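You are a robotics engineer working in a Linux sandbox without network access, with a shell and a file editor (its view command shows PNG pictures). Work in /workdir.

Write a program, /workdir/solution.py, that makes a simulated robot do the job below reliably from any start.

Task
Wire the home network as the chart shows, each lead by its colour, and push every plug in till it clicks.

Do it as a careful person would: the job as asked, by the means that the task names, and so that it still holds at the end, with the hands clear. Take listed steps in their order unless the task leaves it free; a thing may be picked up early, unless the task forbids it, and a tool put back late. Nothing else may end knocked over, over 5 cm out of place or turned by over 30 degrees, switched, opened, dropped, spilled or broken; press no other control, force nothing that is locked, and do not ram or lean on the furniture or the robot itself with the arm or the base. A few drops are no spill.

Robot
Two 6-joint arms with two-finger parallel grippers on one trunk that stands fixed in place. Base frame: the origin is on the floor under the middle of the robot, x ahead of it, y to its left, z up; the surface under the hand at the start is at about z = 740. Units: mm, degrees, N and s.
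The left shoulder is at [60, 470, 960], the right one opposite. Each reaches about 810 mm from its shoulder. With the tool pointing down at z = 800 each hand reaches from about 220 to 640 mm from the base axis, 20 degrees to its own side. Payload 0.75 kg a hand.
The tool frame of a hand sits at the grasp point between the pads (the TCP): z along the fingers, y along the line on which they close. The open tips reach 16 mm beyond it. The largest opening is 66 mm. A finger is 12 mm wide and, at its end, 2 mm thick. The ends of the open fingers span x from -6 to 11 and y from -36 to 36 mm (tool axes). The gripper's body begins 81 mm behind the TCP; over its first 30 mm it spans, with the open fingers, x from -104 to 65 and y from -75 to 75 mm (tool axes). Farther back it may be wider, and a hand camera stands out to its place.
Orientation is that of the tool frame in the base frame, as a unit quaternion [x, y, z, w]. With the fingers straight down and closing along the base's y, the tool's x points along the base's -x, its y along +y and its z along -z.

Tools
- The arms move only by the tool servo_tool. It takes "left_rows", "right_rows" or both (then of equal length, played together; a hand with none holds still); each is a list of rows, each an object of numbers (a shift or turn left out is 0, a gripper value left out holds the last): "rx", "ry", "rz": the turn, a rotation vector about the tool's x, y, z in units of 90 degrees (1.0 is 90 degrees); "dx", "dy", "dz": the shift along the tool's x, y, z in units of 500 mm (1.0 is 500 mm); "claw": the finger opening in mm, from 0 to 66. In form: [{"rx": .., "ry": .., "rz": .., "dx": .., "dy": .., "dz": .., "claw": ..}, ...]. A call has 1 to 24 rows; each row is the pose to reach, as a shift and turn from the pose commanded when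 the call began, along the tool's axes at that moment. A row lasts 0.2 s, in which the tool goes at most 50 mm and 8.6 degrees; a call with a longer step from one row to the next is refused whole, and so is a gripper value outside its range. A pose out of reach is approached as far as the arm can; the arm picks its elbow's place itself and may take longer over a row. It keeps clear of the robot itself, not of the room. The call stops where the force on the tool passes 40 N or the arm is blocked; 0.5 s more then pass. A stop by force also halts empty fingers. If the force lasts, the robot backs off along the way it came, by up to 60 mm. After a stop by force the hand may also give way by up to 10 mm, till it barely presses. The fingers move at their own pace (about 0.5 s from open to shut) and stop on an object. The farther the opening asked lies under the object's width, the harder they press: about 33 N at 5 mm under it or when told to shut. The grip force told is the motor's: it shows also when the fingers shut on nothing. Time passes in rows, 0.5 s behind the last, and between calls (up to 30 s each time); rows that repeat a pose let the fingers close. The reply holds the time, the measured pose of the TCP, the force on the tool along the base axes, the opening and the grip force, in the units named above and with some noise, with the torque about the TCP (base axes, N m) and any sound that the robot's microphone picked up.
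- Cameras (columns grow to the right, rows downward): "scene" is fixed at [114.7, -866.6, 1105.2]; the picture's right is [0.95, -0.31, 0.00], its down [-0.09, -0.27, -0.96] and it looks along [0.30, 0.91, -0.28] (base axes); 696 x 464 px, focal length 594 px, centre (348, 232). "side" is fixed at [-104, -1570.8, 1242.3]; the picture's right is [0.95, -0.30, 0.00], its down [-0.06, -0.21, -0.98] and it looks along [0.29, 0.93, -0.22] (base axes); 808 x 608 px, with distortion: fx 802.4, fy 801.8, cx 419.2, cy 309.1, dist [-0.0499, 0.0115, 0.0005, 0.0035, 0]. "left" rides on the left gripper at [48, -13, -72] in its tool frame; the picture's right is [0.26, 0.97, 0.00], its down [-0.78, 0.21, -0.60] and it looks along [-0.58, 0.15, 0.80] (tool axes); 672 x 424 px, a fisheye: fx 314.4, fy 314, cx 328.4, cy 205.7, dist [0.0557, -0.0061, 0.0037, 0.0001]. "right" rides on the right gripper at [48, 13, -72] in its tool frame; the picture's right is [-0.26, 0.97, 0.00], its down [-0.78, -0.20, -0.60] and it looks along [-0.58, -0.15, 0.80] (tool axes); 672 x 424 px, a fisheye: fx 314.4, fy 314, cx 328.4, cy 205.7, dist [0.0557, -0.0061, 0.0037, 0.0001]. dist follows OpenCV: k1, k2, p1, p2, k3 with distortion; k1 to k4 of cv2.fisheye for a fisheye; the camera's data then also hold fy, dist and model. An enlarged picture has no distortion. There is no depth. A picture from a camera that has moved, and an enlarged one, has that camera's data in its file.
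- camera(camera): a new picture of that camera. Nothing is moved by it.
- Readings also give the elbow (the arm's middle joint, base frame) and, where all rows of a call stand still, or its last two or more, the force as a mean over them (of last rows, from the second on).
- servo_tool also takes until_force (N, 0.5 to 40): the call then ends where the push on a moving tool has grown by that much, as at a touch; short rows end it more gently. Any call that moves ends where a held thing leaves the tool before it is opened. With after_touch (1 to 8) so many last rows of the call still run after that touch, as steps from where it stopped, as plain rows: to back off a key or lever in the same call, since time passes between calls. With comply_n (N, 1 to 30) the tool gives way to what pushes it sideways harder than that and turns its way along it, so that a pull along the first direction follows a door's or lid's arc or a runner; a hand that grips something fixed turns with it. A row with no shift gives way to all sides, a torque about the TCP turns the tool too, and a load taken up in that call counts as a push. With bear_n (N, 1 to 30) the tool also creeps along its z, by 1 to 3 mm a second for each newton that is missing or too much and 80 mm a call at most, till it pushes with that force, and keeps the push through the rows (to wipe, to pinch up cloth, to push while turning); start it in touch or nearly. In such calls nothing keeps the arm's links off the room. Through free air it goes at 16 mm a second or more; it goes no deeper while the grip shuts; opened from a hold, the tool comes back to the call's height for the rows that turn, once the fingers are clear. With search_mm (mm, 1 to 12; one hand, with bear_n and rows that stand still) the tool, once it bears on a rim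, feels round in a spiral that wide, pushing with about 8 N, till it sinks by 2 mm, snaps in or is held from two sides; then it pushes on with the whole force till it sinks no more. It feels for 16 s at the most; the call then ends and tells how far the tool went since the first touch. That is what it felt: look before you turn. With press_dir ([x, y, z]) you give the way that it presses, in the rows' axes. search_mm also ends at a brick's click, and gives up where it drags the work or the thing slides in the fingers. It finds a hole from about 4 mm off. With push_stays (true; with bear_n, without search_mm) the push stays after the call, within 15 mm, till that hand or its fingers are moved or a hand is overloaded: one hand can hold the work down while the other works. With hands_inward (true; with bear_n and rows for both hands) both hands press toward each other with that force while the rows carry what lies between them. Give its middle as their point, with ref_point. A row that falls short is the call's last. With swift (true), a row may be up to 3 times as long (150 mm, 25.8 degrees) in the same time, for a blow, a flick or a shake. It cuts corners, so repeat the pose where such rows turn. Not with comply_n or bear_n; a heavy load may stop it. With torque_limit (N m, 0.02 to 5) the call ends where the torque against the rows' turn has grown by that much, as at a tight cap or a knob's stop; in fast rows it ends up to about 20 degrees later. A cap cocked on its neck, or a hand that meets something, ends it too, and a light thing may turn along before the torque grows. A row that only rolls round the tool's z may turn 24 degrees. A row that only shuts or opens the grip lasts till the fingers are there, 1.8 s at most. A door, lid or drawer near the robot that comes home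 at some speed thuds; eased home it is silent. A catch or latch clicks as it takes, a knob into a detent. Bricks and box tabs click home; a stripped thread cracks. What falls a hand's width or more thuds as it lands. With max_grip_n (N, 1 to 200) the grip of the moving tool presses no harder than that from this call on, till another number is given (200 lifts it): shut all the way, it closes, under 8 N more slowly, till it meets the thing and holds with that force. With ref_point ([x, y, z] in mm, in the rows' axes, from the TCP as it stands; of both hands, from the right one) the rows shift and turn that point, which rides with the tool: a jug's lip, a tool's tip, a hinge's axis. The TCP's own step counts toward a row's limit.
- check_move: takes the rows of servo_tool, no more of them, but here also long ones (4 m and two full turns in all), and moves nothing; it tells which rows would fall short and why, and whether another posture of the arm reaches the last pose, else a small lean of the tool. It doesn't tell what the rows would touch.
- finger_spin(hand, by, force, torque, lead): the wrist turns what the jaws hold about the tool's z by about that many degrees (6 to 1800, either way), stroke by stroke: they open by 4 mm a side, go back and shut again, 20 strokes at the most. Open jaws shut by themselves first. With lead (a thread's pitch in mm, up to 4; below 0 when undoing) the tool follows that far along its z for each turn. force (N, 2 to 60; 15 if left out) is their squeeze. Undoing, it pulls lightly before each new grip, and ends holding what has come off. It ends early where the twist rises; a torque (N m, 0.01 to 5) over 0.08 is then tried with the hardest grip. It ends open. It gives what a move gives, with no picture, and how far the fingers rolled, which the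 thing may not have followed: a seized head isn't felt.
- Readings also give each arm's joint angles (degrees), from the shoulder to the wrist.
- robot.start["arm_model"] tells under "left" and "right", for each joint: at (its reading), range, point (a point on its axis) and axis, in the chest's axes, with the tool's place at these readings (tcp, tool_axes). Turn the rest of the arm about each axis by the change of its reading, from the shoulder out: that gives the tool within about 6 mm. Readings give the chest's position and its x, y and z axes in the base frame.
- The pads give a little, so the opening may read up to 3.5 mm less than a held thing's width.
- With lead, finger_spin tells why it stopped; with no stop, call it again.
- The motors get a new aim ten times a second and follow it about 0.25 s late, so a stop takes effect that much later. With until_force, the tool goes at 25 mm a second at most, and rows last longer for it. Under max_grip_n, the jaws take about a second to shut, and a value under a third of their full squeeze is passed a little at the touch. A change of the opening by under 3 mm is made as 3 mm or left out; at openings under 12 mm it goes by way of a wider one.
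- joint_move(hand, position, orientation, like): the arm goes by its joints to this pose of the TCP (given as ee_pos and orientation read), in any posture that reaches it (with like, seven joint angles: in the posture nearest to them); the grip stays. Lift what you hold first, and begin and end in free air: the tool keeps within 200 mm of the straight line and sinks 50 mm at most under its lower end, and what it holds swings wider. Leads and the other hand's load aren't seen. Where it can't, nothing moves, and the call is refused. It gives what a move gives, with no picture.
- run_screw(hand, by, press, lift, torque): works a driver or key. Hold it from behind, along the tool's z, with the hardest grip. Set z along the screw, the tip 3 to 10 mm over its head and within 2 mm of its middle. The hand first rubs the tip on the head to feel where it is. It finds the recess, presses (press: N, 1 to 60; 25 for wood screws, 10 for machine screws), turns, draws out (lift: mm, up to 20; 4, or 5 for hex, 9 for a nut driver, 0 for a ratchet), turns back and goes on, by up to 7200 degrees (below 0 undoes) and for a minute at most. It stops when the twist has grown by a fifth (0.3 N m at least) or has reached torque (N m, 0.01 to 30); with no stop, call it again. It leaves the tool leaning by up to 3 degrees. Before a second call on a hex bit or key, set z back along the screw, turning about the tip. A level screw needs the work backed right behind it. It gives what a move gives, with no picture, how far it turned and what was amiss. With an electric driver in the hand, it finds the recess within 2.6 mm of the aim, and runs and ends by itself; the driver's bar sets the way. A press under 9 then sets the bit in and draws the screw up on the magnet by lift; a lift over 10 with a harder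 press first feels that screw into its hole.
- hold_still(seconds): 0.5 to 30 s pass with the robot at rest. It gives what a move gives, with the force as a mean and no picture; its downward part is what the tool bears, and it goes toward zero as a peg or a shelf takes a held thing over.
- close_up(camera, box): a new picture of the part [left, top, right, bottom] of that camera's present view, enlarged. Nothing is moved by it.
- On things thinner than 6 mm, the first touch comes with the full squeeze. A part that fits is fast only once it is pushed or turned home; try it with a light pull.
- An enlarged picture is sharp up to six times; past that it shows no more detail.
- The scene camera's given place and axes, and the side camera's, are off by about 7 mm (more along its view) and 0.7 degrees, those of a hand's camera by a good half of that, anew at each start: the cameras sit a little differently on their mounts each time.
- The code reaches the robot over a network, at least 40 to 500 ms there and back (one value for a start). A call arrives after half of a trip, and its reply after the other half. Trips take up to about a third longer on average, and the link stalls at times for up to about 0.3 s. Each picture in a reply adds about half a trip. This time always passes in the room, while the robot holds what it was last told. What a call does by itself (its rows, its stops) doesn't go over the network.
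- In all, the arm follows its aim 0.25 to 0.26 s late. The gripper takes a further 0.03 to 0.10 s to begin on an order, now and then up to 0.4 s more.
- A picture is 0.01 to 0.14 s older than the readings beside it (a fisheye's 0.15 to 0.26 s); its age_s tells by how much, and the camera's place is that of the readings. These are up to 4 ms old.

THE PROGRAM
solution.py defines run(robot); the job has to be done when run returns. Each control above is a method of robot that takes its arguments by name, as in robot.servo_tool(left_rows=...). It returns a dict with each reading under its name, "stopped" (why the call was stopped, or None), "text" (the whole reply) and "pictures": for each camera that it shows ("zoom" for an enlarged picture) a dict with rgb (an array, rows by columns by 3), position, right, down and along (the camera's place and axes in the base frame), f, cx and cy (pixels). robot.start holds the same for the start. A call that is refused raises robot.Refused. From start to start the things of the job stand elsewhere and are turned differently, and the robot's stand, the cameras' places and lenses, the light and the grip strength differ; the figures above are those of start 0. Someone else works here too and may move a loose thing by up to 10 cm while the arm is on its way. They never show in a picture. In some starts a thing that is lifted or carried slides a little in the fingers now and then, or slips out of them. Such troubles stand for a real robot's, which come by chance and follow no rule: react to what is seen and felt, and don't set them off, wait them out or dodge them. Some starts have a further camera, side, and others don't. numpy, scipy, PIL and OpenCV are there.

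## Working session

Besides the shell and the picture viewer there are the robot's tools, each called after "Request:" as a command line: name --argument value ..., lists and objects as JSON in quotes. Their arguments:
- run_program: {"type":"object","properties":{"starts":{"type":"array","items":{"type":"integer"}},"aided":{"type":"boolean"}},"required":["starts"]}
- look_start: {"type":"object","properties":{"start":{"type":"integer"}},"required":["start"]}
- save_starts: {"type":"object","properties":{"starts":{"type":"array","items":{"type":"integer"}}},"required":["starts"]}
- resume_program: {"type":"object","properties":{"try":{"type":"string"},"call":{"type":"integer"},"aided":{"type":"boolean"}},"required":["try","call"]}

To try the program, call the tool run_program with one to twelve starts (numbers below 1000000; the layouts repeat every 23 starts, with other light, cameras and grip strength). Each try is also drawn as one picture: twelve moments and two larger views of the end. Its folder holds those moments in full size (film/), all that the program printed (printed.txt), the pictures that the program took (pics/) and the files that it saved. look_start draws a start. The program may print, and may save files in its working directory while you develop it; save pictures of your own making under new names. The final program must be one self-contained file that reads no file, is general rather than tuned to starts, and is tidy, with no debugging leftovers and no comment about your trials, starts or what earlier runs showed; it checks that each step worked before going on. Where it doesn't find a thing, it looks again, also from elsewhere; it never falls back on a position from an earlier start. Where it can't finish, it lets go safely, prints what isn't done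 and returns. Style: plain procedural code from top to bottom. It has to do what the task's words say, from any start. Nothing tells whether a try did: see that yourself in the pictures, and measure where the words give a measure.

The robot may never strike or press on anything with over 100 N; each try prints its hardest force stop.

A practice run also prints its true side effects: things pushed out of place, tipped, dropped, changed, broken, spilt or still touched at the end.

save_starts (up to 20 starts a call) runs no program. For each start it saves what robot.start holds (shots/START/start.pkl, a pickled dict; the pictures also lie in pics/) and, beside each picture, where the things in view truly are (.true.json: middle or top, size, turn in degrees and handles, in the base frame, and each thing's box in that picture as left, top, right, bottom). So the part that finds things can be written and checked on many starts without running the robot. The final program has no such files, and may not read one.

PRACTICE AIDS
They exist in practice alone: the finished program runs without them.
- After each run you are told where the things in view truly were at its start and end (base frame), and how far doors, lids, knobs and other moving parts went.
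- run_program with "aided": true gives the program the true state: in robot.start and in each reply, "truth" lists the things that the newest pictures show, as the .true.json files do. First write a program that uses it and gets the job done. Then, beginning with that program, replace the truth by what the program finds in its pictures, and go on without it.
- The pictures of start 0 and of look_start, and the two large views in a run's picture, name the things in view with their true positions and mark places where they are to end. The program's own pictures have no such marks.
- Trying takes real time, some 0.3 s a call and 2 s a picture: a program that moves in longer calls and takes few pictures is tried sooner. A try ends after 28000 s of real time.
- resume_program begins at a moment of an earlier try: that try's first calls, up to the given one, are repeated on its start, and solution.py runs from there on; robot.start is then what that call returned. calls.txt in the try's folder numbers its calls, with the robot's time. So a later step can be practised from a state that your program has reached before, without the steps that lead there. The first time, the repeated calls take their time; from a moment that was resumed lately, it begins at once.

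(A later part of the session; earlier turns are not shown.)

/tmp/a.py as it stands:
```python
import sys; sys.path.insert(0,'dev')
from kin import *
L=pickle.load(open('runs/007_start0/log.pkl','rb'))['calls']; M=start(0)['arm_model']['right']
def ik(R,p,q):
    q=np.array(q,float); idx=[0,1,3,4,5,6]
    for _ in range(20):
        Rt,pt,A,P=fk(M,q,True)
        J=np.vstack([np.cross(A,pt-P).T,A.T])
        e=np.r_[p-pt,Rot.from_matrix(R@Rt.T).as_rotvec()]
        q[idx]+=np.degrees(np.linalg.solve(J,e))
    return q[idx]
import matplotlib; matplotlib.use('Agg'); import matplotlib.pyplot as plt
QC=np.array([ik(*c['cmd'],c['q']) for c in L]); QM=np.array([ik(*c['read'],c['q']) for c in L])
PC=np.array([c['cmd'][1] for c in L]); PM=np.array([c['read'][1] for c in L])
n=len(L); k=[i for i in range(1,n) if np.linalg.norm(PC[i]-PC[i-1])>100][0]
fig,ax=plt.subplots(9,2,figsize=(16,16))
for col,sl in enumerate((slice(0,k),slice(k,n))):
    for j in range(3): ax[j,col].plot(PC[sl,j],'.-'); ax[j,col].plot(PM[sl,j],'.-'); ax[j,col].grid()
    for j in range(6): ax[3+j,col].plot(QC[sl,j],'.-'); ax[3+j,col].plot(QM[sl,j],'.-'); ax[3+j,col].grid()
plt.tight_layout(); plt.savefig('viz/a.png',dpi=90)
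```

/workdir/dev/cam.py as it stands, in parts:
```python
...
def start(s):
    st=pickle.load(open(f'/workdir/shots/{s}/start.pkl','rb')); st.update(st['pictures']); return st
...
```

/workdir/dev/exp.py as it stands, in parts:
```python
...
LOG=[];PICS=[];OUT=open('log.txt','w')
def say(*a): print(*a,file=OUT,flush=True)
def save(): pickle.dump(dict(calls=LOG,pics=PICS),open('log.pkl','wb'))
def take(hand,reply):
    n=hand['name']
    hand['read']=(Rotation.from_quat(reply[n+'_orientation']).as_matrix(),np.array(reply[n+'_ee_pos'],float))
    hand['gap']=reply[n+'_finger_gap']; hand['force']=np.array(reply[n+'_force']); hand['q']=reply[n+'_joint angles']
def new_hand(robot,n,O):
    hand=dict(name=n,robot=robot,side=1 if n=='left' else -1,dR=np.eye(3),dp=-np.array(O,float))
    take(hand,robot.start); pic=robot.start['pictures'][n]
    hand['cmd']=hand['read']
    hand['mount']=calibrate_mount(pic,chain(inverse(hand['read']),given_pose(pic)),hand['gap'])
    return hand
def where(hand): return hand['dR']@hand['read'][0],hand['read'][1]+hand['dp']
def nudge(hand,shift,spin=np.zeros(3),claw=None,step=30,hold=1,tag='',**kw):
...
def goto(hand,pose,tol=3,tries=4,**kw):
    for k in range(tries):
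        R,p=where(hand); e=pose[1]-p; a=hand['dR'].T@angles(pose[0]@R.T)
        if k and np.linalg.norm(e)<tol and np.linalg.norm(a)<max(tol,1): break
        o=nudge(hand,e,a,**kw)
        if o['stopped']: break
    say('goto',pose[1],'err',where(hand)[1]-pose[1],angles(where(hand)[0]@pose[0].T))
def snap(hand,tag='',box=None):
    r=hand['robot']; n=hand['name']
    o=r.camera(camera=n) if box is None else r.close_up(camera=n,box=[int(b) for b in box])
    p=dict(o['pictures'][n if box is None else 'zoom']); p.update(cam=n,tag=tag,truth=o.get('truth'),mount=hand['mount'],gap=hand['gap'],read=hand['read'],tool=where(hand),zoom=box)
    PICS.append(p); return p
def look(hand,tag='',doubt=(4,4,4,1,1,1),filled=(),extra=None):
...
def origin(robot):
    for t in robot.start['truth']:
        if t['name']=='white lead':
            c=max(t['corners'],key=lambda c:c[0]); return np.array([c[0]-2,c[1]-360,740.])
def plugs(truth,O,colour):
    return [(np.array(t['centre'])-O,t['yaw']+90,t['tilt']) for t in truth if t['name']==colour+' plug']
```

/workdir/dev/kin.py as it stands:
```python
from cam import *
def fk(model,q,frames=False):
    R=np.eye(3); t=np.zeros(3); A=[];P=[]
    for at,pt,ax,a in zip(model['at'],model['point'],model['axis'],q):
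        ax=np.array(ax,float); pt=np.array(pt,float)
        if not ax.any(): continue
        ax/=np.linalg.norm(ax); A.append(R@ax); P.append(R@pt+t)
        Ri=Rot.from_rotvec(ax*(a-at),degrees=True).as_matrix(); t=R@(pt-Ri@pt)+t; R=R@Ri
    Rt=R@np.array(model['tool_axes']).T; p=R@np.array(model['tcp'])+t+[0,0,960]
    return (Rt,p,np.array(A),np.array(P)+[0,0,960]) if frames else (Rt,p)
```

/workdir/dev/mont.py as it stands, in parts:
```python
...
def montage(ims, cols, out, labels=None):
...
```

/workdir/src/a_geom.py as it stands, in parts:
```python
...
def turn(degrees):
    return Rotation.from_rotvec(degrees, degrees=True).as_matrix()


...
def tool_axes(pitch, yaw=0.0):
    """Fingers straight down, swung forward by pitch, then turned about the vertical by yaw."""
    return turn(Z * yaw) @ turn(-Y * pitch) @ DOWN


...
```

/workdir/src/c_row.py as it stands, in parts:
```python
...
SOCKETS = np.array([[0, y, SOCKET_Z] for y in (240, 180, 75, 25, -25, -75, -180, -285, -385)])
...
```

View /workdir/viz/a.png

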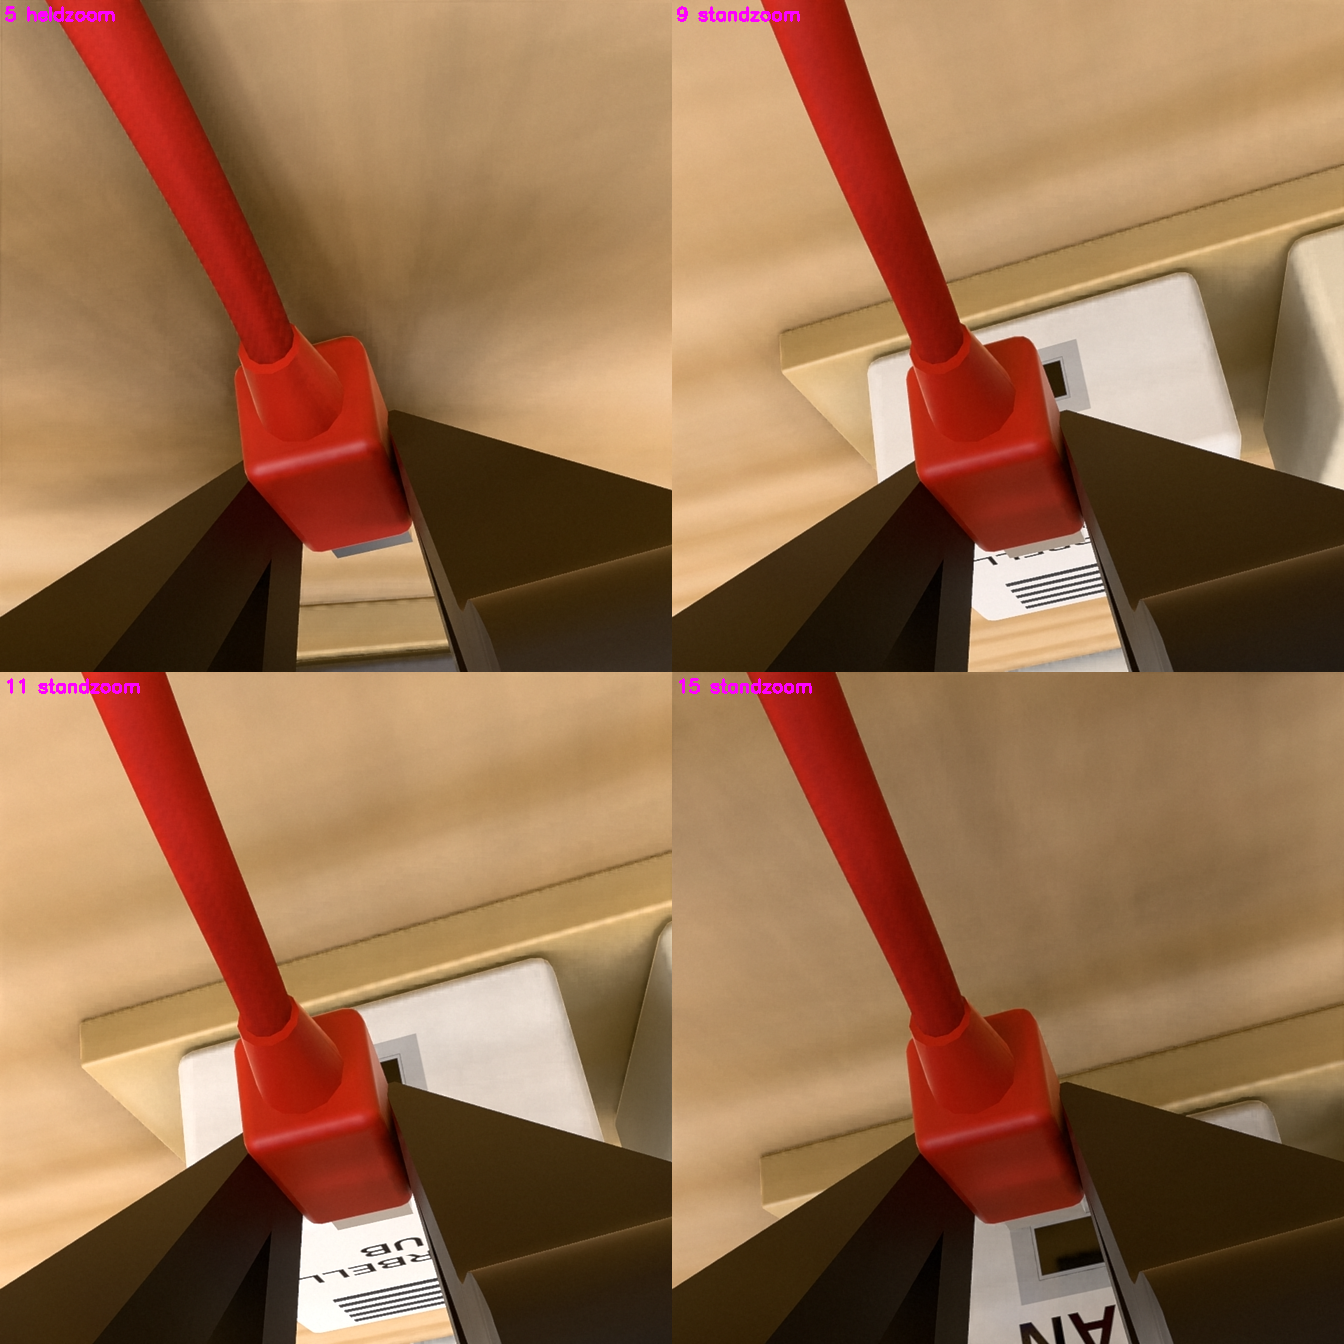

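```bash
cd /workdir && cat > dev/plot.py <<'E'
import cv2,numpy as np
def plot(series,w=640,h=130,title=''):
    im=np.full((h,w,3),255,np.uint8); a=np.concatenate(series); lo,hi=a.min(),a.max(); hi=max(hi,lo+1e-6)
    for s,c in zip(series,[(255,0,0),(0,0,255),(0,160,0),(0,0,0)]):
        P=np.c_[np.linspace(5,w-5,len(s)),h-6-(np.array(s)-lo)/(hi-lo)*(h-12)].astype(np.int32)
        cv2.polylines(im,[P],False,c,1,cv2.LINE_AA)
        for p in P: cv2.circle(im,tuple(map(int,p)),2,c,-1)
    cv2.putText(im,f'{title} range {hi-lo:.2f}',(5,12),0,.45,(0,0,0)); im[-1]=0; im[:,-1]=0
    return im
E
sed -i '/matplotlib/d; /^fig,ax/,$d' /tmp/a.py; cat >> /tmp/a.py <<'E'
from plot import plot; from mont import montage
ims=[]
for j in range(9):
    for sl in (slice(0,k),slice(k,n)):
        ims.append(plot([PC[sl,j],PM[sl,j]],title='xyz'[j]) if j<3 else plot([QC[sl,j-3],QM[sl,j-3]],title=f'j{j-2}'))
montage(ims,2,'viz/a.png'); print(QM[0],QM[-1])
E
python3 /tmp/a.py
```

```text
[ 15.1   15.6  120.38  -6.79  29.53  20.66] [ 58.52  42.27  82.42 -51.02  45.53  92.66]
```

View /workdir/viz/a.png

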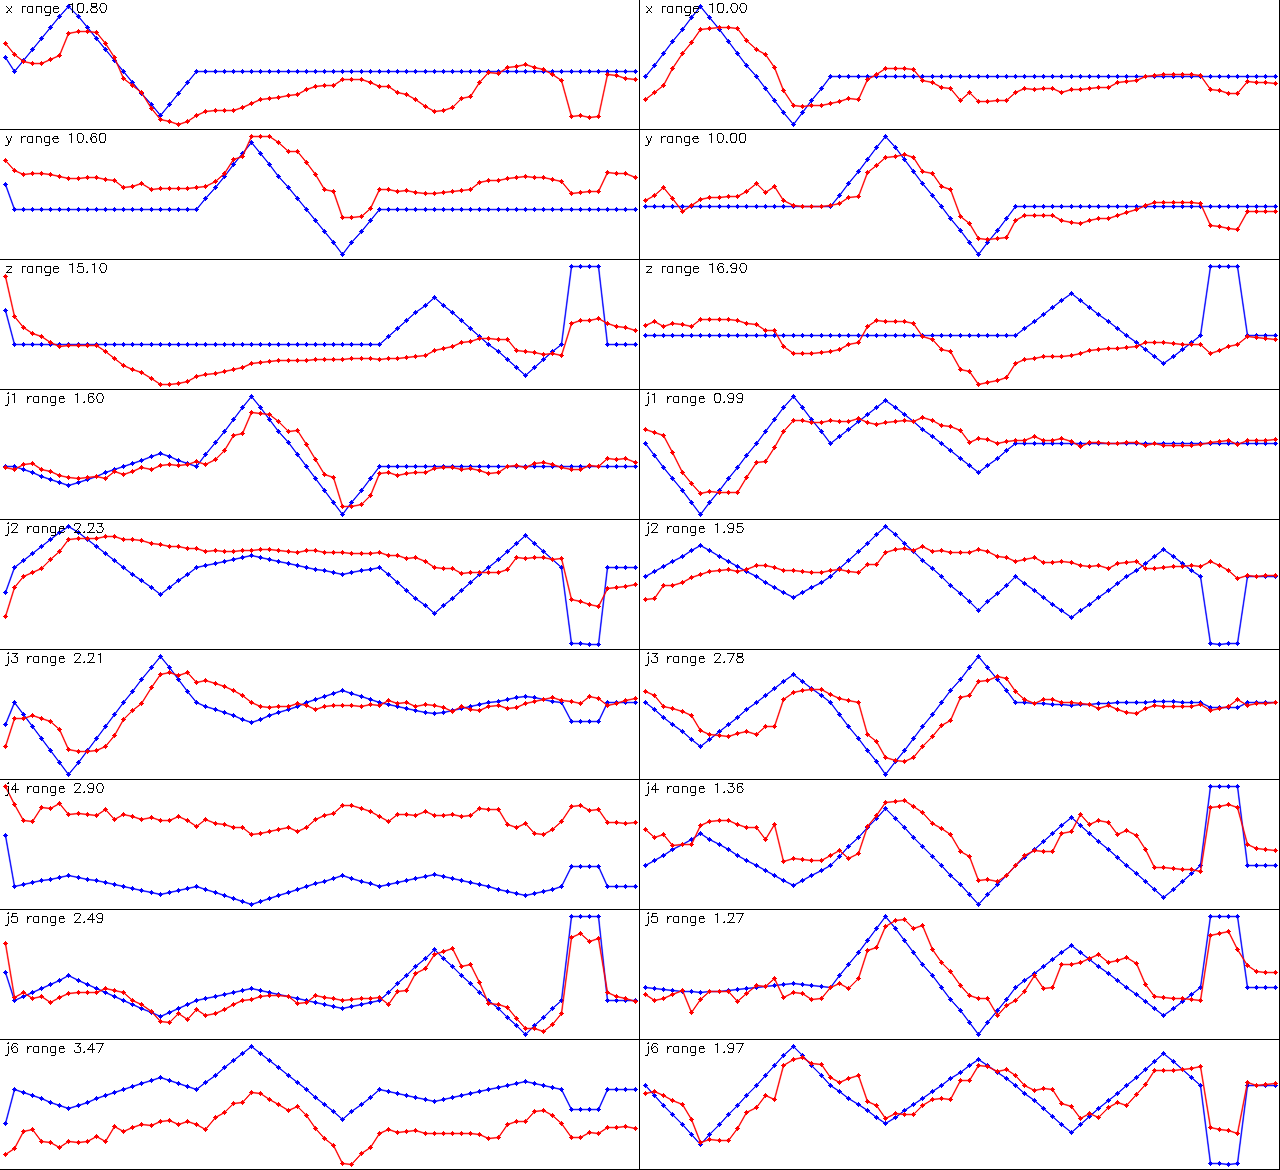

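```bash
cd /workdir && cat >> dev/exp.py <<'E'
def path(hand,shifts,claw=None,tag='',**kw):
    R0,p0=hand['cmd']; rows=[]
    for s in shifts:
        r=dict(zip(('dx','dy','dz'),map(float,R0.T@np.array(s,float)/500)))
        if claw is not None: r['claw']=claw
        rows.append(r)
    q0=hand['q']; o=hand['robot'].servo_tool(**{hand['name']+'_rows':rows},**kw); take(hand,o); hand['cmd']=(R0,p0+shifts[-1])
    extra=[l for l in o['text'].split('\n') if not l.startswith(('left','right','chest','time'))]
    LOG.append(dict(h=hand['name'],cmd=hand['cmd'],read=hand['read'],q=hand['q'],q0=q0,F=hand['force'],kw=kw,stopped=o['stopped'],tag=tag,gap=hand['gap']))
    say(' ',len(LOG),tag,hand['name'],'d',np.array(shifts[-1]),'at',where(hand)[1],'lag',hand['read'][1]-hand['cmd'][1],'F',hand['force'],'gap',hand['gap'],o['stopped'] or '',extra or '')
    hand['reply']=o; return o
def aided_pick(R,O,colour,k,pitch,back=2,height=None):
    pic=look(R,'over',(10,10,10,3,3,3))
    P=sorted(plugs(pic['truth'],O,colour),key=lambda p:p[0][1]); say(P)
    c,yaw,_=P[k]; A=tool_axes(pitch,yaw); f=turn(Z*yaw)@X; t=np.radians(pitch)
    g=np.array([c[0],c[1],8.7*np.sin(t)+16.2*np.cos(t)+1.5])-(11*np.sin(t)-3.9*np.cos(t))*f
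    goto(R,(A,g+[0,0,45]-20*f),claw=36,tol=3); look(R,'pre'); snap(R,'prezoom',(200,0,440,240))
    goto(R,(A,g+[0,0,8]),tol=1.5); look(R,'pre2'); snap(R,'prezoom',(200,0,440,240))
    goto(R,(A,g),tol=1)
    nudge(R,np.zeros(3),claw=0,hold=4,tag='grip'); pic=snap(R,'held'); say(plugs(pic['truth'],O,colour))
    snap(R,'heldzoom',(220,40,420,240))
    off=where(R)[1]-[c[0],c[1],7.5]
    nudge(R,Z*60)
    return np.array([off@f,0,off[2]])
E
cat > dev/e3.py <<'E'
def run(robot):
    O=origin(robot); say(O); rng=np.random.default_rng(1)
    R=new_hand(robot,'right',O)
    goto(R,(tool_axes(25),np.array([-180,-170,180.])),tol=10)
    off=aided_pick(R,O,'red',0,18); say('off',off)
    A=tool_axes(18); s=SOCKETS[8]+off
    goto(R,(A,s+[-55,0,25]),tol=3); look(R,'stand')
    goto(R,(A,s+[-36,0,0]),tol=1.5); pic=look(R,'stand'); snap(R,'standzoom',(220,40,420,240)); say(plugs(pic['truth'],O,'red'),where(R)[1]-off)
    goto(R,(A,s+[-27,0,0]),tol=1.5); pic=snap(R,'standzoom',(220,40,420,240)); say(plugs(pic['truth'],O,'red'),where(R)[1]-off)
    for dy,dz in [(0,0),(0,.7),(0,1.4),(0,2.1),(0,2.8),(0,-.7),(0,-1.4),(0,-2.1),(0,0),(.7,0),(1.4,0),(2.1,0),(2.8,0),(-.7,0),(-1.4,0),(-2.1,0),(-2.8,0),(0,0)]:
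        for _ in range(3):
            e=s+[-27,dy,dz]-where(R)[1]
            if _ and np.linalg.norm(e[1:])<.35: break
            path(R,[[-12,0,0],e+[-20,0,14],e+[-20,0,14],e+[-9,0,2],e,e],tag='again')
        a=where(R)[1]-s
        path(R,[X*3,X*6,X*7,X*7],tag='push'); pic=snap(R,'pushzoom',(220,40,420,240))
        say('RESULT',a,where(R)[1]-s,R['force'],plugs(pic['truth'],O,'red')[-1])
        path(R,[-X*5,-X*10],tag='out')
    for k in range(2):
        e=s+[-27,0,0]-where(R)[1]; path(R,[[-12,0,0],e+[-20,0,14],e+[-20,0,14],e+[-9,0,2],e,e],tag='again')
    for k in range(10):
        o=nudge(R,X*2.5,tag='push'); pic=snap(R,'push'); say(where(R)[1]-s,plugs(pic['truth'],O,'red'))
        if o['stopped']: break
    save()
E
cat src/a_geom.py src/b_finger.py src/c_row.py dev/exp.py dev/e3.py > solution.py
```

```text
(no output)
```

Request:
run_program --starts '[0]' --aided true

```text
start 0: the program ran to its end; ended at 215 s after 152 calls; force stops 0; side effects: net red lead b is still touched; picture: runs/008_start0/film.png
truly, at the start (base frame, mm): yellow lead middle [361.0, 80.0, 743.0]; yellow plug middle [474.0, 135.0, 747.0], turned -90.0 degrees; yellow plug middle [474.0, 25.0, 747.0], turned -90.0 degrees; blue lead middle [301.0, -324.0, 743.0]; blue plug middle [418.0, -279.0, 747.0], turned -95.0 degrees; blue plug middle [409.0, -389.0, 747.0], turned -95.0 degrees; green lead middle [292.0, 174.0, 744.0]; green plug middle [409.0, 217.0, 747.0], turned -96.0 degrees; green plug middle [398.0, 107.0, 748.0], turned -96.0 degrees; red lead middle [318.0, -196.0, 743.0]; red plug middle [392.0, -96.0, 747.0], turned -63.0 degrees; red plug middle [443.0, -193.0, 747.0], turned -63.0 degrees; white lead middle [402.0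, 345.0, 748.0]; white plug middle [440.0, 271.0, 747.0], turned -82.0 degrees
truly, at the end (base frame, mm): yellow lead middle [361.0, 80.0, 743.0]; yellow plug middle [474.0, 135.0, 747.0], turned -90.0 degrees; yellow plug middle [474.0, 25.0, 747.0], turned -90.0 degrees; blue lead middle [301.0, -324.0, 743.0]; blue plug middle [418.0, -279.0, 747.0], turned -95.0 degrees; blue plug middle [409.0, -389.0, 747.0], turned -95.0 degrees; green lead middle [292.0, 174.0, 744.0]; green plug middle [409.0, 217.0, 747.0], turned -96.0 degrees; green plug middle [398.0, 107.0, 748.0], turned -96.0 degrees; red lead middle [366.0, -286.0, 750.0]; red plug middle [404.0, -136.0, 747.0], turned -40.0 degrees; red plug middle [510.0, -350.0, 772.0], turned -90.0 degrees; white lead middle [402.0, 345.0, 748.0]; white plug middle [440.0, 271.0, 747.0], turned -82.0 degrees; insulating tape middle [840.0, -550.0, 749.0], turned -75.0 degrees
```

```bash
cd /workdir && f=runs/008_start0/log.txt; grep -n "RESULT\|^look\|^off\|^\[" $f | sed 's/array//g' | cut -c1-200; tail -22 $f | grep push | cut -c1-250; grep again $f | head -12 | cut -c1-200
```

```text
1:[525.  35. 740.]
4:look 0 over 4 214 0.88 [-521.64  -41.06 -742.64] [-2.39 -0.5   0.86]
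5:[(([ -82., -228.,    7.]), 27.0, 90), (([-133., -131.,    7.]), 27.0, 90)]
9:look 1 pre 2 96 0.86 [-523.65  -39.27 -742.  ] [-1.76  0.32  1.17]
12:look 3 pre2 1 56 0.93 [-523.44  -39.97 -741.77] [-1.71  0.47  1.19]
17:[(([-133., -131.,    7.]), 27.0, 90), (([ -82., -228.,    8.]), 27.0, 90)]
19:off [ 1.19  0.   12.13]
23:look 7 stand 1 66 0.65 [-524.95  -38.19 -741.06] [-1.23  0.65  1.29]
27:look 8 stand 0 50 0.76 [-524.3   -38.14 -740.51] [-1.2   1.16  1.5 ]
28:[(([-128., -136.,    7.]), 56.0, 90), (([ -35., -385.,   34.]), 0.0, 90)] [ -35.18 -384.94   33.87]
31:[(([-127., -137.,    7.]), 59.0, 90), (([ -26., -386.,   33.]), 0.0, 90)] [ -26.68 -385.44   32.97]
36:RESULT [-26.38   0.46  -0.13] [-20.98  -0.04   0.07] [-6.6 -1.5  2.8] (([ -21., -385.,   33.]), 0.0, 90)
42:RESULT [-25.58   0.76   0.57] [-20.38  -0.04  -0.13] [-7.9 -2.6  3.9] (([ -20., -385.,   33.]), 0.0, 90)
48:RESULT [-26.78   0.86   1.37] [-21.58  -0.04   0.17] [-5.8 -2.   2.5] (([ -22., -385.,   33.]), 0.0, 90)
54:RESULT [-27.28  -1.54   2.67] [-21.88  -0.64   1.37] [-5.1 -0.3  1.8] (([ -22., -385.,   34.]), 0.0, 87)
60:RESULT [-27.38  -0.64   2.27] [-21.98  -0.14   1.47] [-4.8 -0.9  1.6] (([ -22., -385.,   34.]), 0.0, 87)
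66:RESULT [-26.78  -0.74  -0.23] [-21.08  -0.04  -0.13] [-6.2 -2.   2.9] (([ -21., -385.,   33.]), 0.0, 90)
72:RESULT [-27.48  -0.54  -1.23] [-23.18  -0.14  -2.23] [-10.7  -1.9   5.9] (([ -23., -385.,   31.]), 0.0, 90)
78:RESULT [-26.28  -0.34  -2.23] [-23.08   0.46  -2.03] [-10.5  -1.1   7. ] (([ -23., -385.,   31.]), 0.0, 91)
84:RESULT [-27.58   1.46  -0.43] [-21.58   0.26  -1.73] [-6.  -1.1  1.9] (([ -22., -385.,   31.]), 0.0, 94)
90:RESULT [-26.08   0.66  -1.23] [-21.58   0.06  -1.73] [-5.6 -1.4  2. ] (([ -22., -385.,   31.]), 0.0, 94)
96:RESULT [-25.88   1.36   0.27] [-24.28   2.06  -2.63] [-10.3  -0.5   3.2] (([ -25., -383.,   31.]), 0.0, 93)
101:RESULT [-26.88   2.06   0.07] [-24.48   2.76  -2.23] [-8.7 -1.1  2.6] (([ -25., -382.,   31.]), 0.0, 94)
106:RESULT [-27.08   3.06   0.17] [-24.48   3.36  -2.23] [-6.7 -1.4  1.6] (([ -25., -382.,   31.]), 0.0, 94)
112:RESULT [-27.48  -1.34   2.57] [-21.48  -0.44   0.07] [-5.2 -0.9  1.6] (([ -22., -385.,   33.]), 0.0, 90)
118:RESULT [-26.78  -1.44  -0.33] [-21.58  -0.54   0.07] [-5.2 -1.4  2.2] (([ -22., -385.,   33.]), 0.0, 90)
124:RESULT [-26.18  -1.74   0.27] [-21.18  -0.14  -0.23] [-5.6 -0.9  3. ] (([ -21., -385.,   33.]), 0.0, 90)
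130:RESULT [-27.48  -2.14  -0.93] [-21.68  -0.64  -0.53] [-4.7 -1.3  2.3] (([ -22., -385.,   32.]), 0.0, 91)
136:RESULT [-27.78   0.06  -0.33] [-21.58   0.06  -0.63] [-6.2 -2.1  2.3] (([ -21., -385.,   32.]), 0.0, 91)
141:[-24.18  -0.34   0.17] [(([-121., -171.,    7.]), 49.0, 90), (([ -24., -385.,   33.]), 0.0, 91)]
143:[-22.38  -0.54  -0.23] [(([-121., -171.,    7.]), 49.0, 90), (([ -22., -385.,   33.]), 0.0, 91)]
145:[-20.78  -0.24  -0.33] [(([-121., -171.,    7.]), 49.0, 90), (([ -21., -385.,   33.]), 0.0, 91)]
147:[-18.58  -0.04  -0.33] [(([-121., -171.,    7.]), 50.0, 90), (([ -19., -385.,   33.]), 0.0, 91)]
149:[-17.28  -0.14  -0.23] [(([-121., -171.,    7.]), 50.0, 90), (([ -18., -385.,   33.]), 0.0, 90)]
151:[-15.18  -0.14  -0.23] [(([-121., -171.,    7.]), 50.0, 90), (([ -16., -385.,   33.]), 0.0, 90)]
153:[-14.88  -0.24  -0.63] [(([-121., -171.,    7.]), 50.0, 90), (([ -16., -385.,   33.]), -1.0, 91)]
155:[-14.78  -0.14  -0.93] [(([-121., -171.,    7.]), 50.0, 90), (([ -16., -385.,   32.]), -1.0, 91)]
157:[-13.98  -0.04  -1.73] [(([-121., -171.,    7.]), 50.0, 90), (([ -15., -385.,   32.]), 0.0, 93)]
159:[-13.68  -0.04  -2.03] [(([-121., -171.,    7.]), 50.0, 90), (([ -15., -385.,   32.]), 0.0, 93)]
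  104 push right d [2.5 0.  0. ] at [ -23.   -385.34   45.29] lag [-1.83  2.66  1.44] [0.55 0.23 0.22] F [-2.5 -0.7  1. ] gap 13.8 32.6   
  105 push right d [2.5 0.  0. ] at [ -21.2  -385.54   44.89] lag [-2.53  2.46  1.04] [0.44 0.46 0.21] F [-4.1 -1.3  0.9] gap 13.8 32.6   
  106 push right d [2.5 0.  0. ] at [ -19.6  -385.24   44.79] lag [-3.43  2.76  0.94] [0.44 0.46 0.21] F [-6.6 -1.8  3.4] gap 13.8 33.2   
  107 push right d [2.5 0.  0. ] at [ -17.4  -385.04   44.79] lag [-3.73  2.96  0.94] [0.46 0.57 0.09] F [-6.6 -1.4  4.1] gap 13.8 33.2   
  108 push right d [2.5 0.  0. ] at [ -16.1  -385.14   44.89] lag [-4.93  2.86  1.04] [0.35 0.82 0.07] F [-9.7 -3.2  5.9] gap 13.8 32.8   
  109 push right d [2.5 0.  0. ] at [ -14.   -385.14   44.89] lag [-5.33  2.86  1.04] [ 0.37  0.93 -0.04] F [-12.8  -3.8   9. ] gap 13.8 32.3   
  110 push right d [2.5 0.  0. ] at [ -13.7  -385.24   44.49] lag [-7.53  2.76  0.64] [ 0.37  1.27 -0.04] F [-18.1  -4.2  12.1] gap 13.8 32.8   
  111 push right d [2.5 0.  0. ] at [ -13.6  -385.14   44.19] lag [-9.93  2.86  0.34] [ 0.17  1.63 -0.19] F [-19.7  -4.5  14.7] gap 13.8 32.6   
  112 push right d [2.5 0.  0. ] at [ -12.8  -385.04   43.39] lag [-11.63   2.96  -0.46] [ 0.06  2.08 -0.21] F [-25.1  -5.7  17.5] gap 13.9 33.2   
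  113 push right d [2.5 0.  0. ] at [ -12.5  -385.04   43.09] lag [-13.83   2.96  -0.76] [-0.07  2.33 -0.11] F [-27.8  -5.1  19.7] gap 13.9 33.5   
  14 again right d [-0.32  0.44  0.03] at [ -27.   -385.94   45.49] lag [-3.74  1.96  1.07] F [-3.3 -0.3  1.4] gap 13.8  
  15 again right d [ 1.18  0.94 -0.37] at [ -25.7  -384.74   44.39] lag [-3.62  2.23  0.33] F [-2.4 -0.9 -0.2] gap 13.8  
  16 again right d [-0.12 -0.26  0.73] at [ -25.2  -384.54   44.99] lag [-3.01  2.69  0.2 ] F [-1.8 -0.5  1.2] gap 13.8  
  19 again right d [-3.92 -0.06  0.83] at [ -32.8  -384.54   46.19] lag [-3.69  2.75  0.57] F [-3.  -1.1  1.9] gap 13.8  
  20 again right d [ 6.98 -0.46 -0.37] at [ -25.7  -384.54   46.29] lag [-3.57  3.22  1.04] F [-2.5 -0.3  1.3] gap 13.8  
  21 again right d [-0.12 -0.46 -0.47] at [ -24.4  -384.24   45.69] lag [-2.16  3.98  0.9 ] F [-2.6  0.   0.8] gap 13.8  
  24 again right d [-4.32  0.24  1.73] at [ -32.   -385.54   46.69] lag [-2.44  2.45  0.17] F [-2.2 -0.2  1.5] gap 13.8  
  25 again right d [ 6.18  0.54 -0.17] at [ -26.2  -385.34   47.39] lag [-2.82  2.11  1.04] F [-2.6 -1.   0.3] gap 13.8  
  26 again right d [ 0.38  0.34 -0.87] at [ -25.6  -384.14   46.49] lag [-2.6   2.98  1.01] F [-2.4 -0.8  1.6] gap 13.8  
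  29 again right d [0.48 0.64 5.23] at [ -28.7  -382.94   51.19] lag [-3.19  3.54  0.47] F [-2.6 -0.2  0.1] gap 13.8  
  30 again right d [ 2.88 -2.06 -3.97] at [ -25.   -383.94   47.19] lag [-2.37  4.6   0.44] F [-2.9 -0.6  0.7] gap 13.8  
  31 again right d [-0.82 -1.06  0.03] at [ -26.1  -386.54   47.79] lag [-2.65  3.07  1.01] F [-2.6  0.1  1.4] gap 13.8  
```

```bash
cd /workdir && sed -n 128,140p runs/008_start0/calls.txt; cat > solution.py <<'E'
import numpy as np
from scipy.spatial.transform import Rotation
def run(robot):
    st=robot.start
    R=Rotation.from_quat(st['right_orientation']).as_matrix()
    def show(o):
        print(o['time'],o['right_ee_pos'],o['right_force'],o['right_torque'],o['stopped'],[l for l in o['text'].split('\n') if not l.startswith(('left','right','chest','time'))],[k for k in o if not k.startswith(('left','right','chest'))])
        print([ (t['centre'],t['tilt']) for t in robot.camera(camera='right')['truth'] if t['name']=='red plug'])
    d=R.T@[1,0,0]
    for n in (10,15,20,25,30):
        show(robot.servo_tool(right_rows=[{}]*6,bear_n=n,press_dir=list(d),comply_n=3))
E
```

```text
128 191.3 s servo_tool
129 191.6 s close_up
130 193.0 s servo_tool
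131 195.1 s servo_tool
132 197.1 s servo_tool
133 198.3 s servo_tool
134 198.6 s camera
135 200.0 s servo_tool
136 200.3 s camera
137 201.8 s servo_tool
138 202.1 s camera
139 203.5 s servo_tool
140 203.8 s camera
```

Request:
resume_program --try "008_start0" --call 132 --aided true

```text
start 0: the program ran to its end; ended at 210 s after 10 calls; force stops 0; side effects: net red lead b is still touched; picture: runs/009_start0/film.png
truly, at the start (base frame, mm): yellow lead middle [361.0, 80.0, 743.0]; yellow plug middle [474.0, 135.0, 747.0], turned -90.0 degrees; yellow plug middle [474.0, 25.0, 747.0], turned -90.0 degrees; blue lead middle [301.0, -324.0, 743.0]; blue plug middle [418.0, -279.0, 747.0], turned -95.0 degrees; blue plug middle [409.0, -389.0, 747.0], turned -95.0 degrees; green lead middle [292.0, 174.0, 744.0]; green plug middle [409.0, 217.0, 747.0], turned -96.0 degrees; green plug middle [398.0, 107.0, 748.0], turned -96.0 degrees; red lead middle [318.0, -196.0, 743.0]; red plug middle [392.0, -96.0, 747.0], turned -63.0 degrees; red plug middle [443.0, -193.0, 747.0], turned -63.0 degrees; white lead middle [402.0, 345.0, 748.0]; white plug middle [440.0, 271.0, 747.0], turned -82.0 degrees
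truly, at the end (base frame, mm): yellow lead middle [361.0, 80.0, 743.0]; yellow plug middle [474.0, 135.0, 747.0], turned -90.0 degrees; yellow plug middle [474.0, 25.0, 747.0], turned -90.0 degrees; blue lead middle [301.0, -324.0, 743.0]; blue plug middle [418.0, -279.0, 747.0], turned -95.0 degrees; blue plug middle [409.0, -389.0, 747.0], turned -95.0 degrees; green lead middle [292.0, 174.0, 744.0]; green plug middle [409.0, 217.0, 747.0], turned -96.0 degrees; green plug middle [398.0, 107.0, 748.0], turned -96.0 degrees; red lead middle [368.0, -287.0, 752.0]; red plug middle [405.0, -136.0, 747.0], turned -39.0 degrees; red plug middle [513.0, -350.0, 773.0], turned -90.0 degrees; white lead middle [402.0, 345.0, 748.0]; white plug middle [440.0, 271.0, 747.0], turned -82.0 degrees; insulating tape middle [840.0, -550.0, 749.0], turned -75.0 degrees
199.1 [509.3, -347.2, 785.1] [-12.7, -1.5, 8.0] [-0.02, -0.08, -0.01] None [] ['stopped', 'text', 'time', 'truth', 'pictures']
[([404.0, -136.0, 747.0], 90), ([508.0, -350.0, 773.0], 91)]
201.7 [512.9, -347.1, 785.5] [-13.4, -2.1, 3.1] [-0.01, 0.04, -0.01] None ['heard: snap'] ['stopped', 'text', 'time', 'heard', 'truth', 'pictures']
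[([405.0, -136.0, 747.0], 90), ([512.0, -350.0, 773.0], 90)]
204.2 [514.7, -347.4, 785.2] [-17.3, -2.4, 1.9] [-0.01, -0.06, -0.04] None [] ['stopped', 'text', 'time', 'truth', 'pictures']
[([405.0, -136.0, 747.0], 90), ([513.0, -350.0, 773.0], 90)]
206.7 [515.7, -347.5, 785.0] [-27.2, -2.5, 5.0] [-0.04, 0.09, -0.08] None [] ['stopped', 'text', 'time', 'truth', 'pictures']
[([405.0, -136.0, 747.0], 90), ([513.0, -350.0, 773.0], 90)]
209.3 [516.3, -347.6, 784.7] [-33.7, -3.9, 5.9] [-0.32, -0.32, -0.19] None [] ['stopped', 'text', 'time', 'truth', 'pictures']
[([405.0, -136.0, 747.0], 90), ([513.0, -350.0, 773.0], 90)]
```

```bash
cd /workdir && cat > /tmp/a.py <<'E'
import sys; sys.path.insert(0,'dev')
from cam import *; from mont import *
ims=[cv2.resize(start(s)['right' if s%2 else 'left']['rgb'][:,:,::-1],None,fx=.4,fy=.4,interpolation=cv2.INTER_AREA) for s in range(40)]
montage(ims,5,'viz/a.png',list(range(40)))
E
python3 /tmp/a.py
```

```text
(no output)
```

View /workdir/viz/a.png

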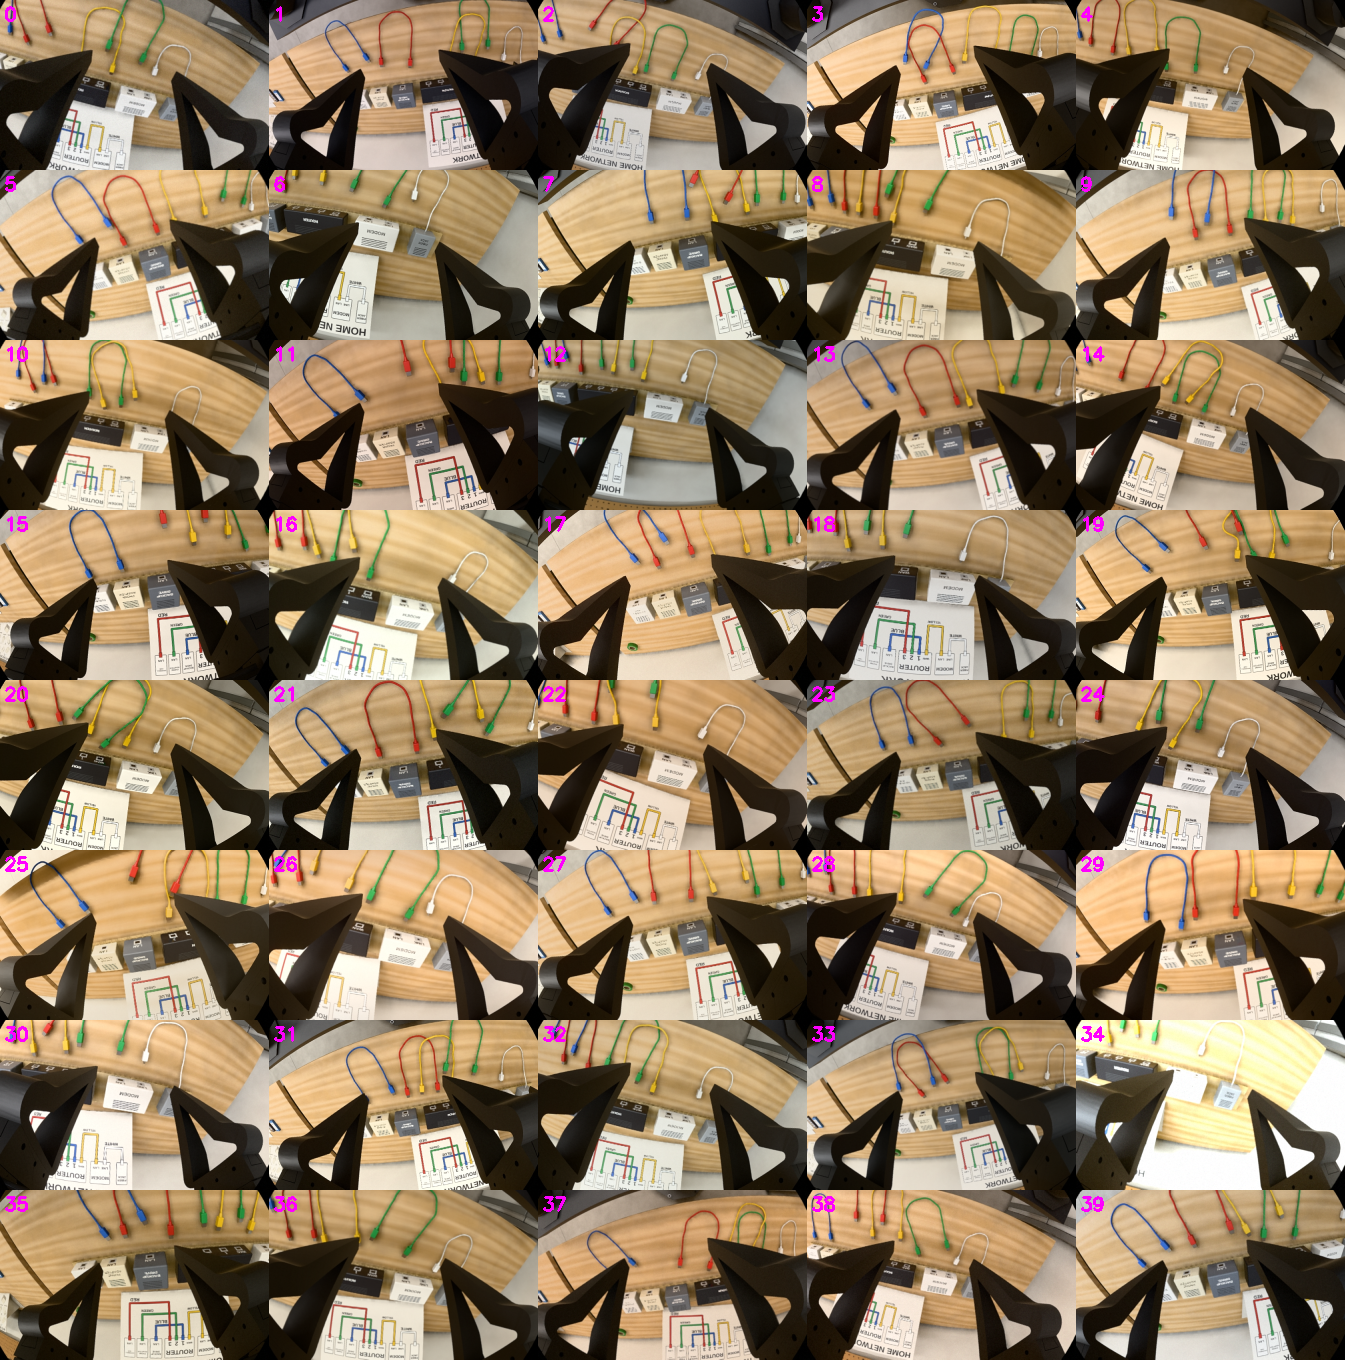

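```bash
cd /workdir && cat > /tmp/a.py <<'E'
import sys; sys.path.insert(0,'dev')
from cam import *; from mont import *
ims=[start(s)[h]['rgb'][:,:,::-1] for s,h in ((34,'left'),(34,'right'),(30,'left'),(12,'left'))]
montage(ims,2,'viz/a.png')
for s in range(40):
    st=start(s); o=[]
    for h in('left','right'):
        im=st[h]['rgb']; w=im[20:130,200:470].reshape(-1,3); o.append(np.median(w,0).astype(int))
    print(s,o[0],o[1],st['left_ee_pos'],st['right_ee_pos'],'side' in st['pictures'])
E
python3 /tmp/a.py
```

```text
0 [181 150 108] [187 150 109] [317.2, 155.0, 1039.7] [333.4, -112.0, 1017.1] True
1 [170 140 100] [188 150 114] [337.5, 102.1, 1006.9] [259.8, -126.2, 1094.8] True
2 [181 148 106] [199 164 126] [260.7, 124.6, 1083.1] [323.5, -141.6, 1042.1] True
3 [201 161 109] [223 180 133] [312.4, 164.8, 1098.4] [267.3, -109.8, 1071.3] True
4 [183 145  97] [205 158 104] [269.1, 105.4, 1080.8] [381.4, -168.0, 980.7] True
5 [225 186 130] [231 190 140] [337.9, 101.2, 980.2] [351.5, -225.7, 1014.3] True
6 [178 149 101] [178 149 103] [426.0, 317.4, 1058.2] [347.3, -57.2, 1016.0] True
7 [177 139  91] [205 172 123] [310.8, 168.5, 1095.3] [317.9, -153.1, 1040.9] True
8 [202 158  97] [203 158 102] [368.7, 196.0, 1009.6] [279.5, -70.8, 1044.5] True
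9 [197 152 101] [216 177 129] [376.2, 179.1, 980.5] [322.4, -143.6, 1034.0] True
10 [222 179 122] [253 200 141] [326.1, 135.2, 1057.2] [322.6, -142.9, 1029.5] True
11 [182 143  97] [189 143  98] [362.3, 268.6, 1032.1] [349.0, -46.7, 979.6] True
12 [168 144 101] [177 139  95] [327.6, 259.9, 1100.7] [348.6, -44.8, 979.6] True
13 [187 146  94] [187 149 106] [319.7, 150.6, 1023.4] [324.6, -137.3, 1017.2] True
14 [192 151  98] [176 152 112] [310.1, 169.5, 1074.7] [328.5, -129.1, 1054.8] True
15 [204 164 111] [203 163 115] [264.1, 118.1, 1065.9] [375.5, -179.1, 1002.0] True
16 [233 198 140] [253 217 155] [348.3, 49.7, 979.4] [351.1, -226.1, 1019.1] True
17 [228 187 130] [224 178 127] [302.9, 183.2, 1102.2] [332.2, -117.7, 1041.9] True
18 [183 151 108] [214 171 124] [352.6, 223.7, 1002.6] [337.6, -99.6, 980.1] True
19 [195 157 105] [206 163 109] [313.0, 164.4, 1104.1] [338.0, -99.2, 1043.6] True
20 [194 157 101] [188 156 107] [341.0, 89.0, 1014.5] [325.0, -137.9, 1053.9] True
21 [180 150 104] [189 156 108] [260.4, 125.4, 1094.6] [333.8, -113.5, 980.5] True
22 [206 160 106] [200 145  98] [377.8, 176.9, 1001.2] [268.1, -107.0, 1064.1] True
23 [188 154 103] [176 146 103] [308.8, 172.2, 1060.4] [320.2, -147.1, 1044.9] True
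24 [190 154 108] [188 153 115] [323.7, 141.8, 1004.5] [323.3, -141.7, 1050.3] True
25 [253 207 140] [230 179 117] [312.6, 163.8, 1086.5] [335.1, -108.8, 980.8] True
26 [238 190 135] [193 152 111] [376.3, 179.2, 980.8] [375.1, -182.5, 1004.2] True
27 [203 162 108] [222 179 125] [337.7, 102.2, 1034.2] [363.3, -205.1, 1028.9] True
28 [235 187 131] [234 185 136] [338.8, 99.1, 1045.2] [350.3, -227.9, 1048.1] True
29 [219 157 103] [237 184 125] [334.8, 250.6, 1042.3] [334.5, -108.6, 981.2] True
30 [226 185 133] [255 254 205] [364.6, 202.7, 1012.0] [268.2, -106.9, 1083.8] True
31 [188 152 101] [207 168 121] [359.4, 213.0, 1005.2] [284.7, -44.4, 1067.0] True
32 [209 175 125] [209 174 129] [317.0, 155.5, 1036.1] [339.4, -95.0, 1026.5] True
33 [179 153 107] [178 149 109] [360.9, 210.0, 1031.8] [267.2, -108.4, 1080.2] True
34 [255 254 200] [241 191 134] [411.5, 369.1, 1064.1] [350.3, -32.3, 978.9] True
35 [189 151 100] [173 138  93] [452.2, 367.6, 1023.8] [340.7, -85.3, 980.1] True
36 [186 150  98] [207 166 115] [321.8, 146.6, 1016.2] [317.6, -154.8, 1063.0] True
37 [164 137  93] [190 150 105] [309.2, 171.2, 1072.2] [269.4, -103.1, 1066.7] True
38 [209 165 114] [183 146 104] [310.2, 170.7, 1098.8] [335.5, -107.7, 1046.7] True
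39 [225 187 135] [195 163 120] [278.0, 79.2, 1070.3] [370.8, -255.2, 1009.8] True
```

View /workdir/viz/a.png

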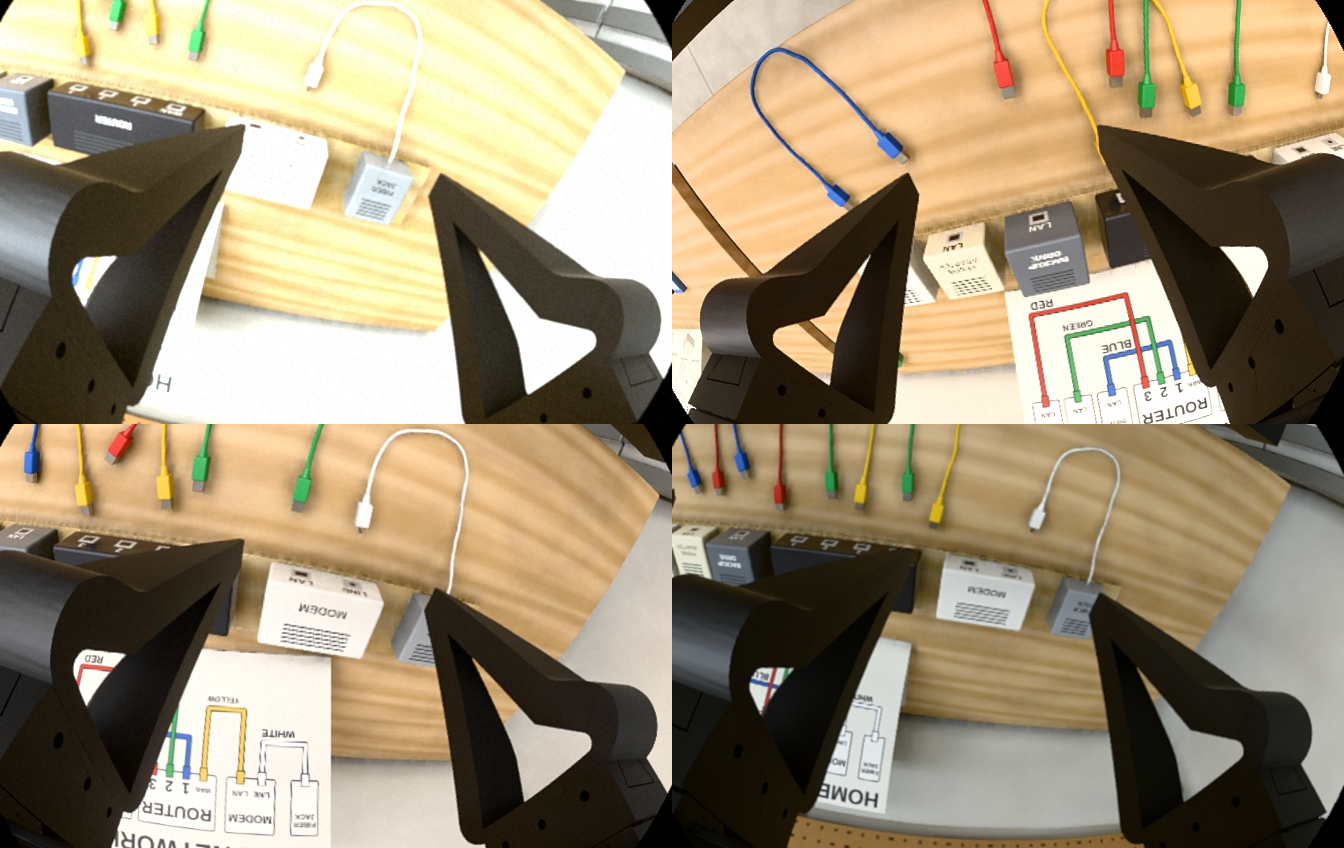

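```bash
cd /workdir && cat > /tmp/a.py <<'E'
import sys; sys.path.insert(0,'dev')
from cam import *; from mont import *
def lead_colours(rgb,table):
    r,g,b=np.moveaxis(cv2.GaussianBlur(rgb.astype(np.float32),(0,0),0.7),2,0)
    top=np.maximum(np.maximum(r,g),b)+12
    ratio=(b+4)/(np.maximum(r,g)+4); wood=np.median(ratio[table]); level=np.median(b[table])
    yel=(np.minimum(r,g)-b)/top; wy=np.median(yel[table])
    lab=np.zeros(r.shape,np.uint8)
    lab[(ratio>min(1.3*wood,(wood+1)/2))&(b>0.9*level)]=1
    lab[(ratio<0.55*wood)&(g>0.6*r)&(top>70)]=2
    lab[(b-r)/top>0.4]=3
    lab[(g-np.maximum(r,b))/top>0.17]=4
    lab[(r-np.maximum(g,b))/top>0.47]=5
    return lab
PAL=np.array([[0,0,0],[255,255,255],[0,220,255],[255,80,0],[0,200,0],[0,0,255]],np.uint8)
ims=[]
P=[start(s)[h] for s,h in ((34,'left'),(30,'right'),(22,'right'),(12,'left'),(29,'left'),(14,'right'))]
L=pickle.load(open('runs/006_start0/log.pkl','rb'))['pics']; P+=[L[3],L[10]]
for p in P:
    im=p['rgb']; t=np.zeros(im.shape[:2],bool); t[20:130,200:470]=1
    ims+=[im[:260,:,::-1],PAL[lead_colours(im,t)][:260]]
montage(ims,2,'viz/a.png')
E
python3 /tmp/a.py
```

```text
(no output)
```

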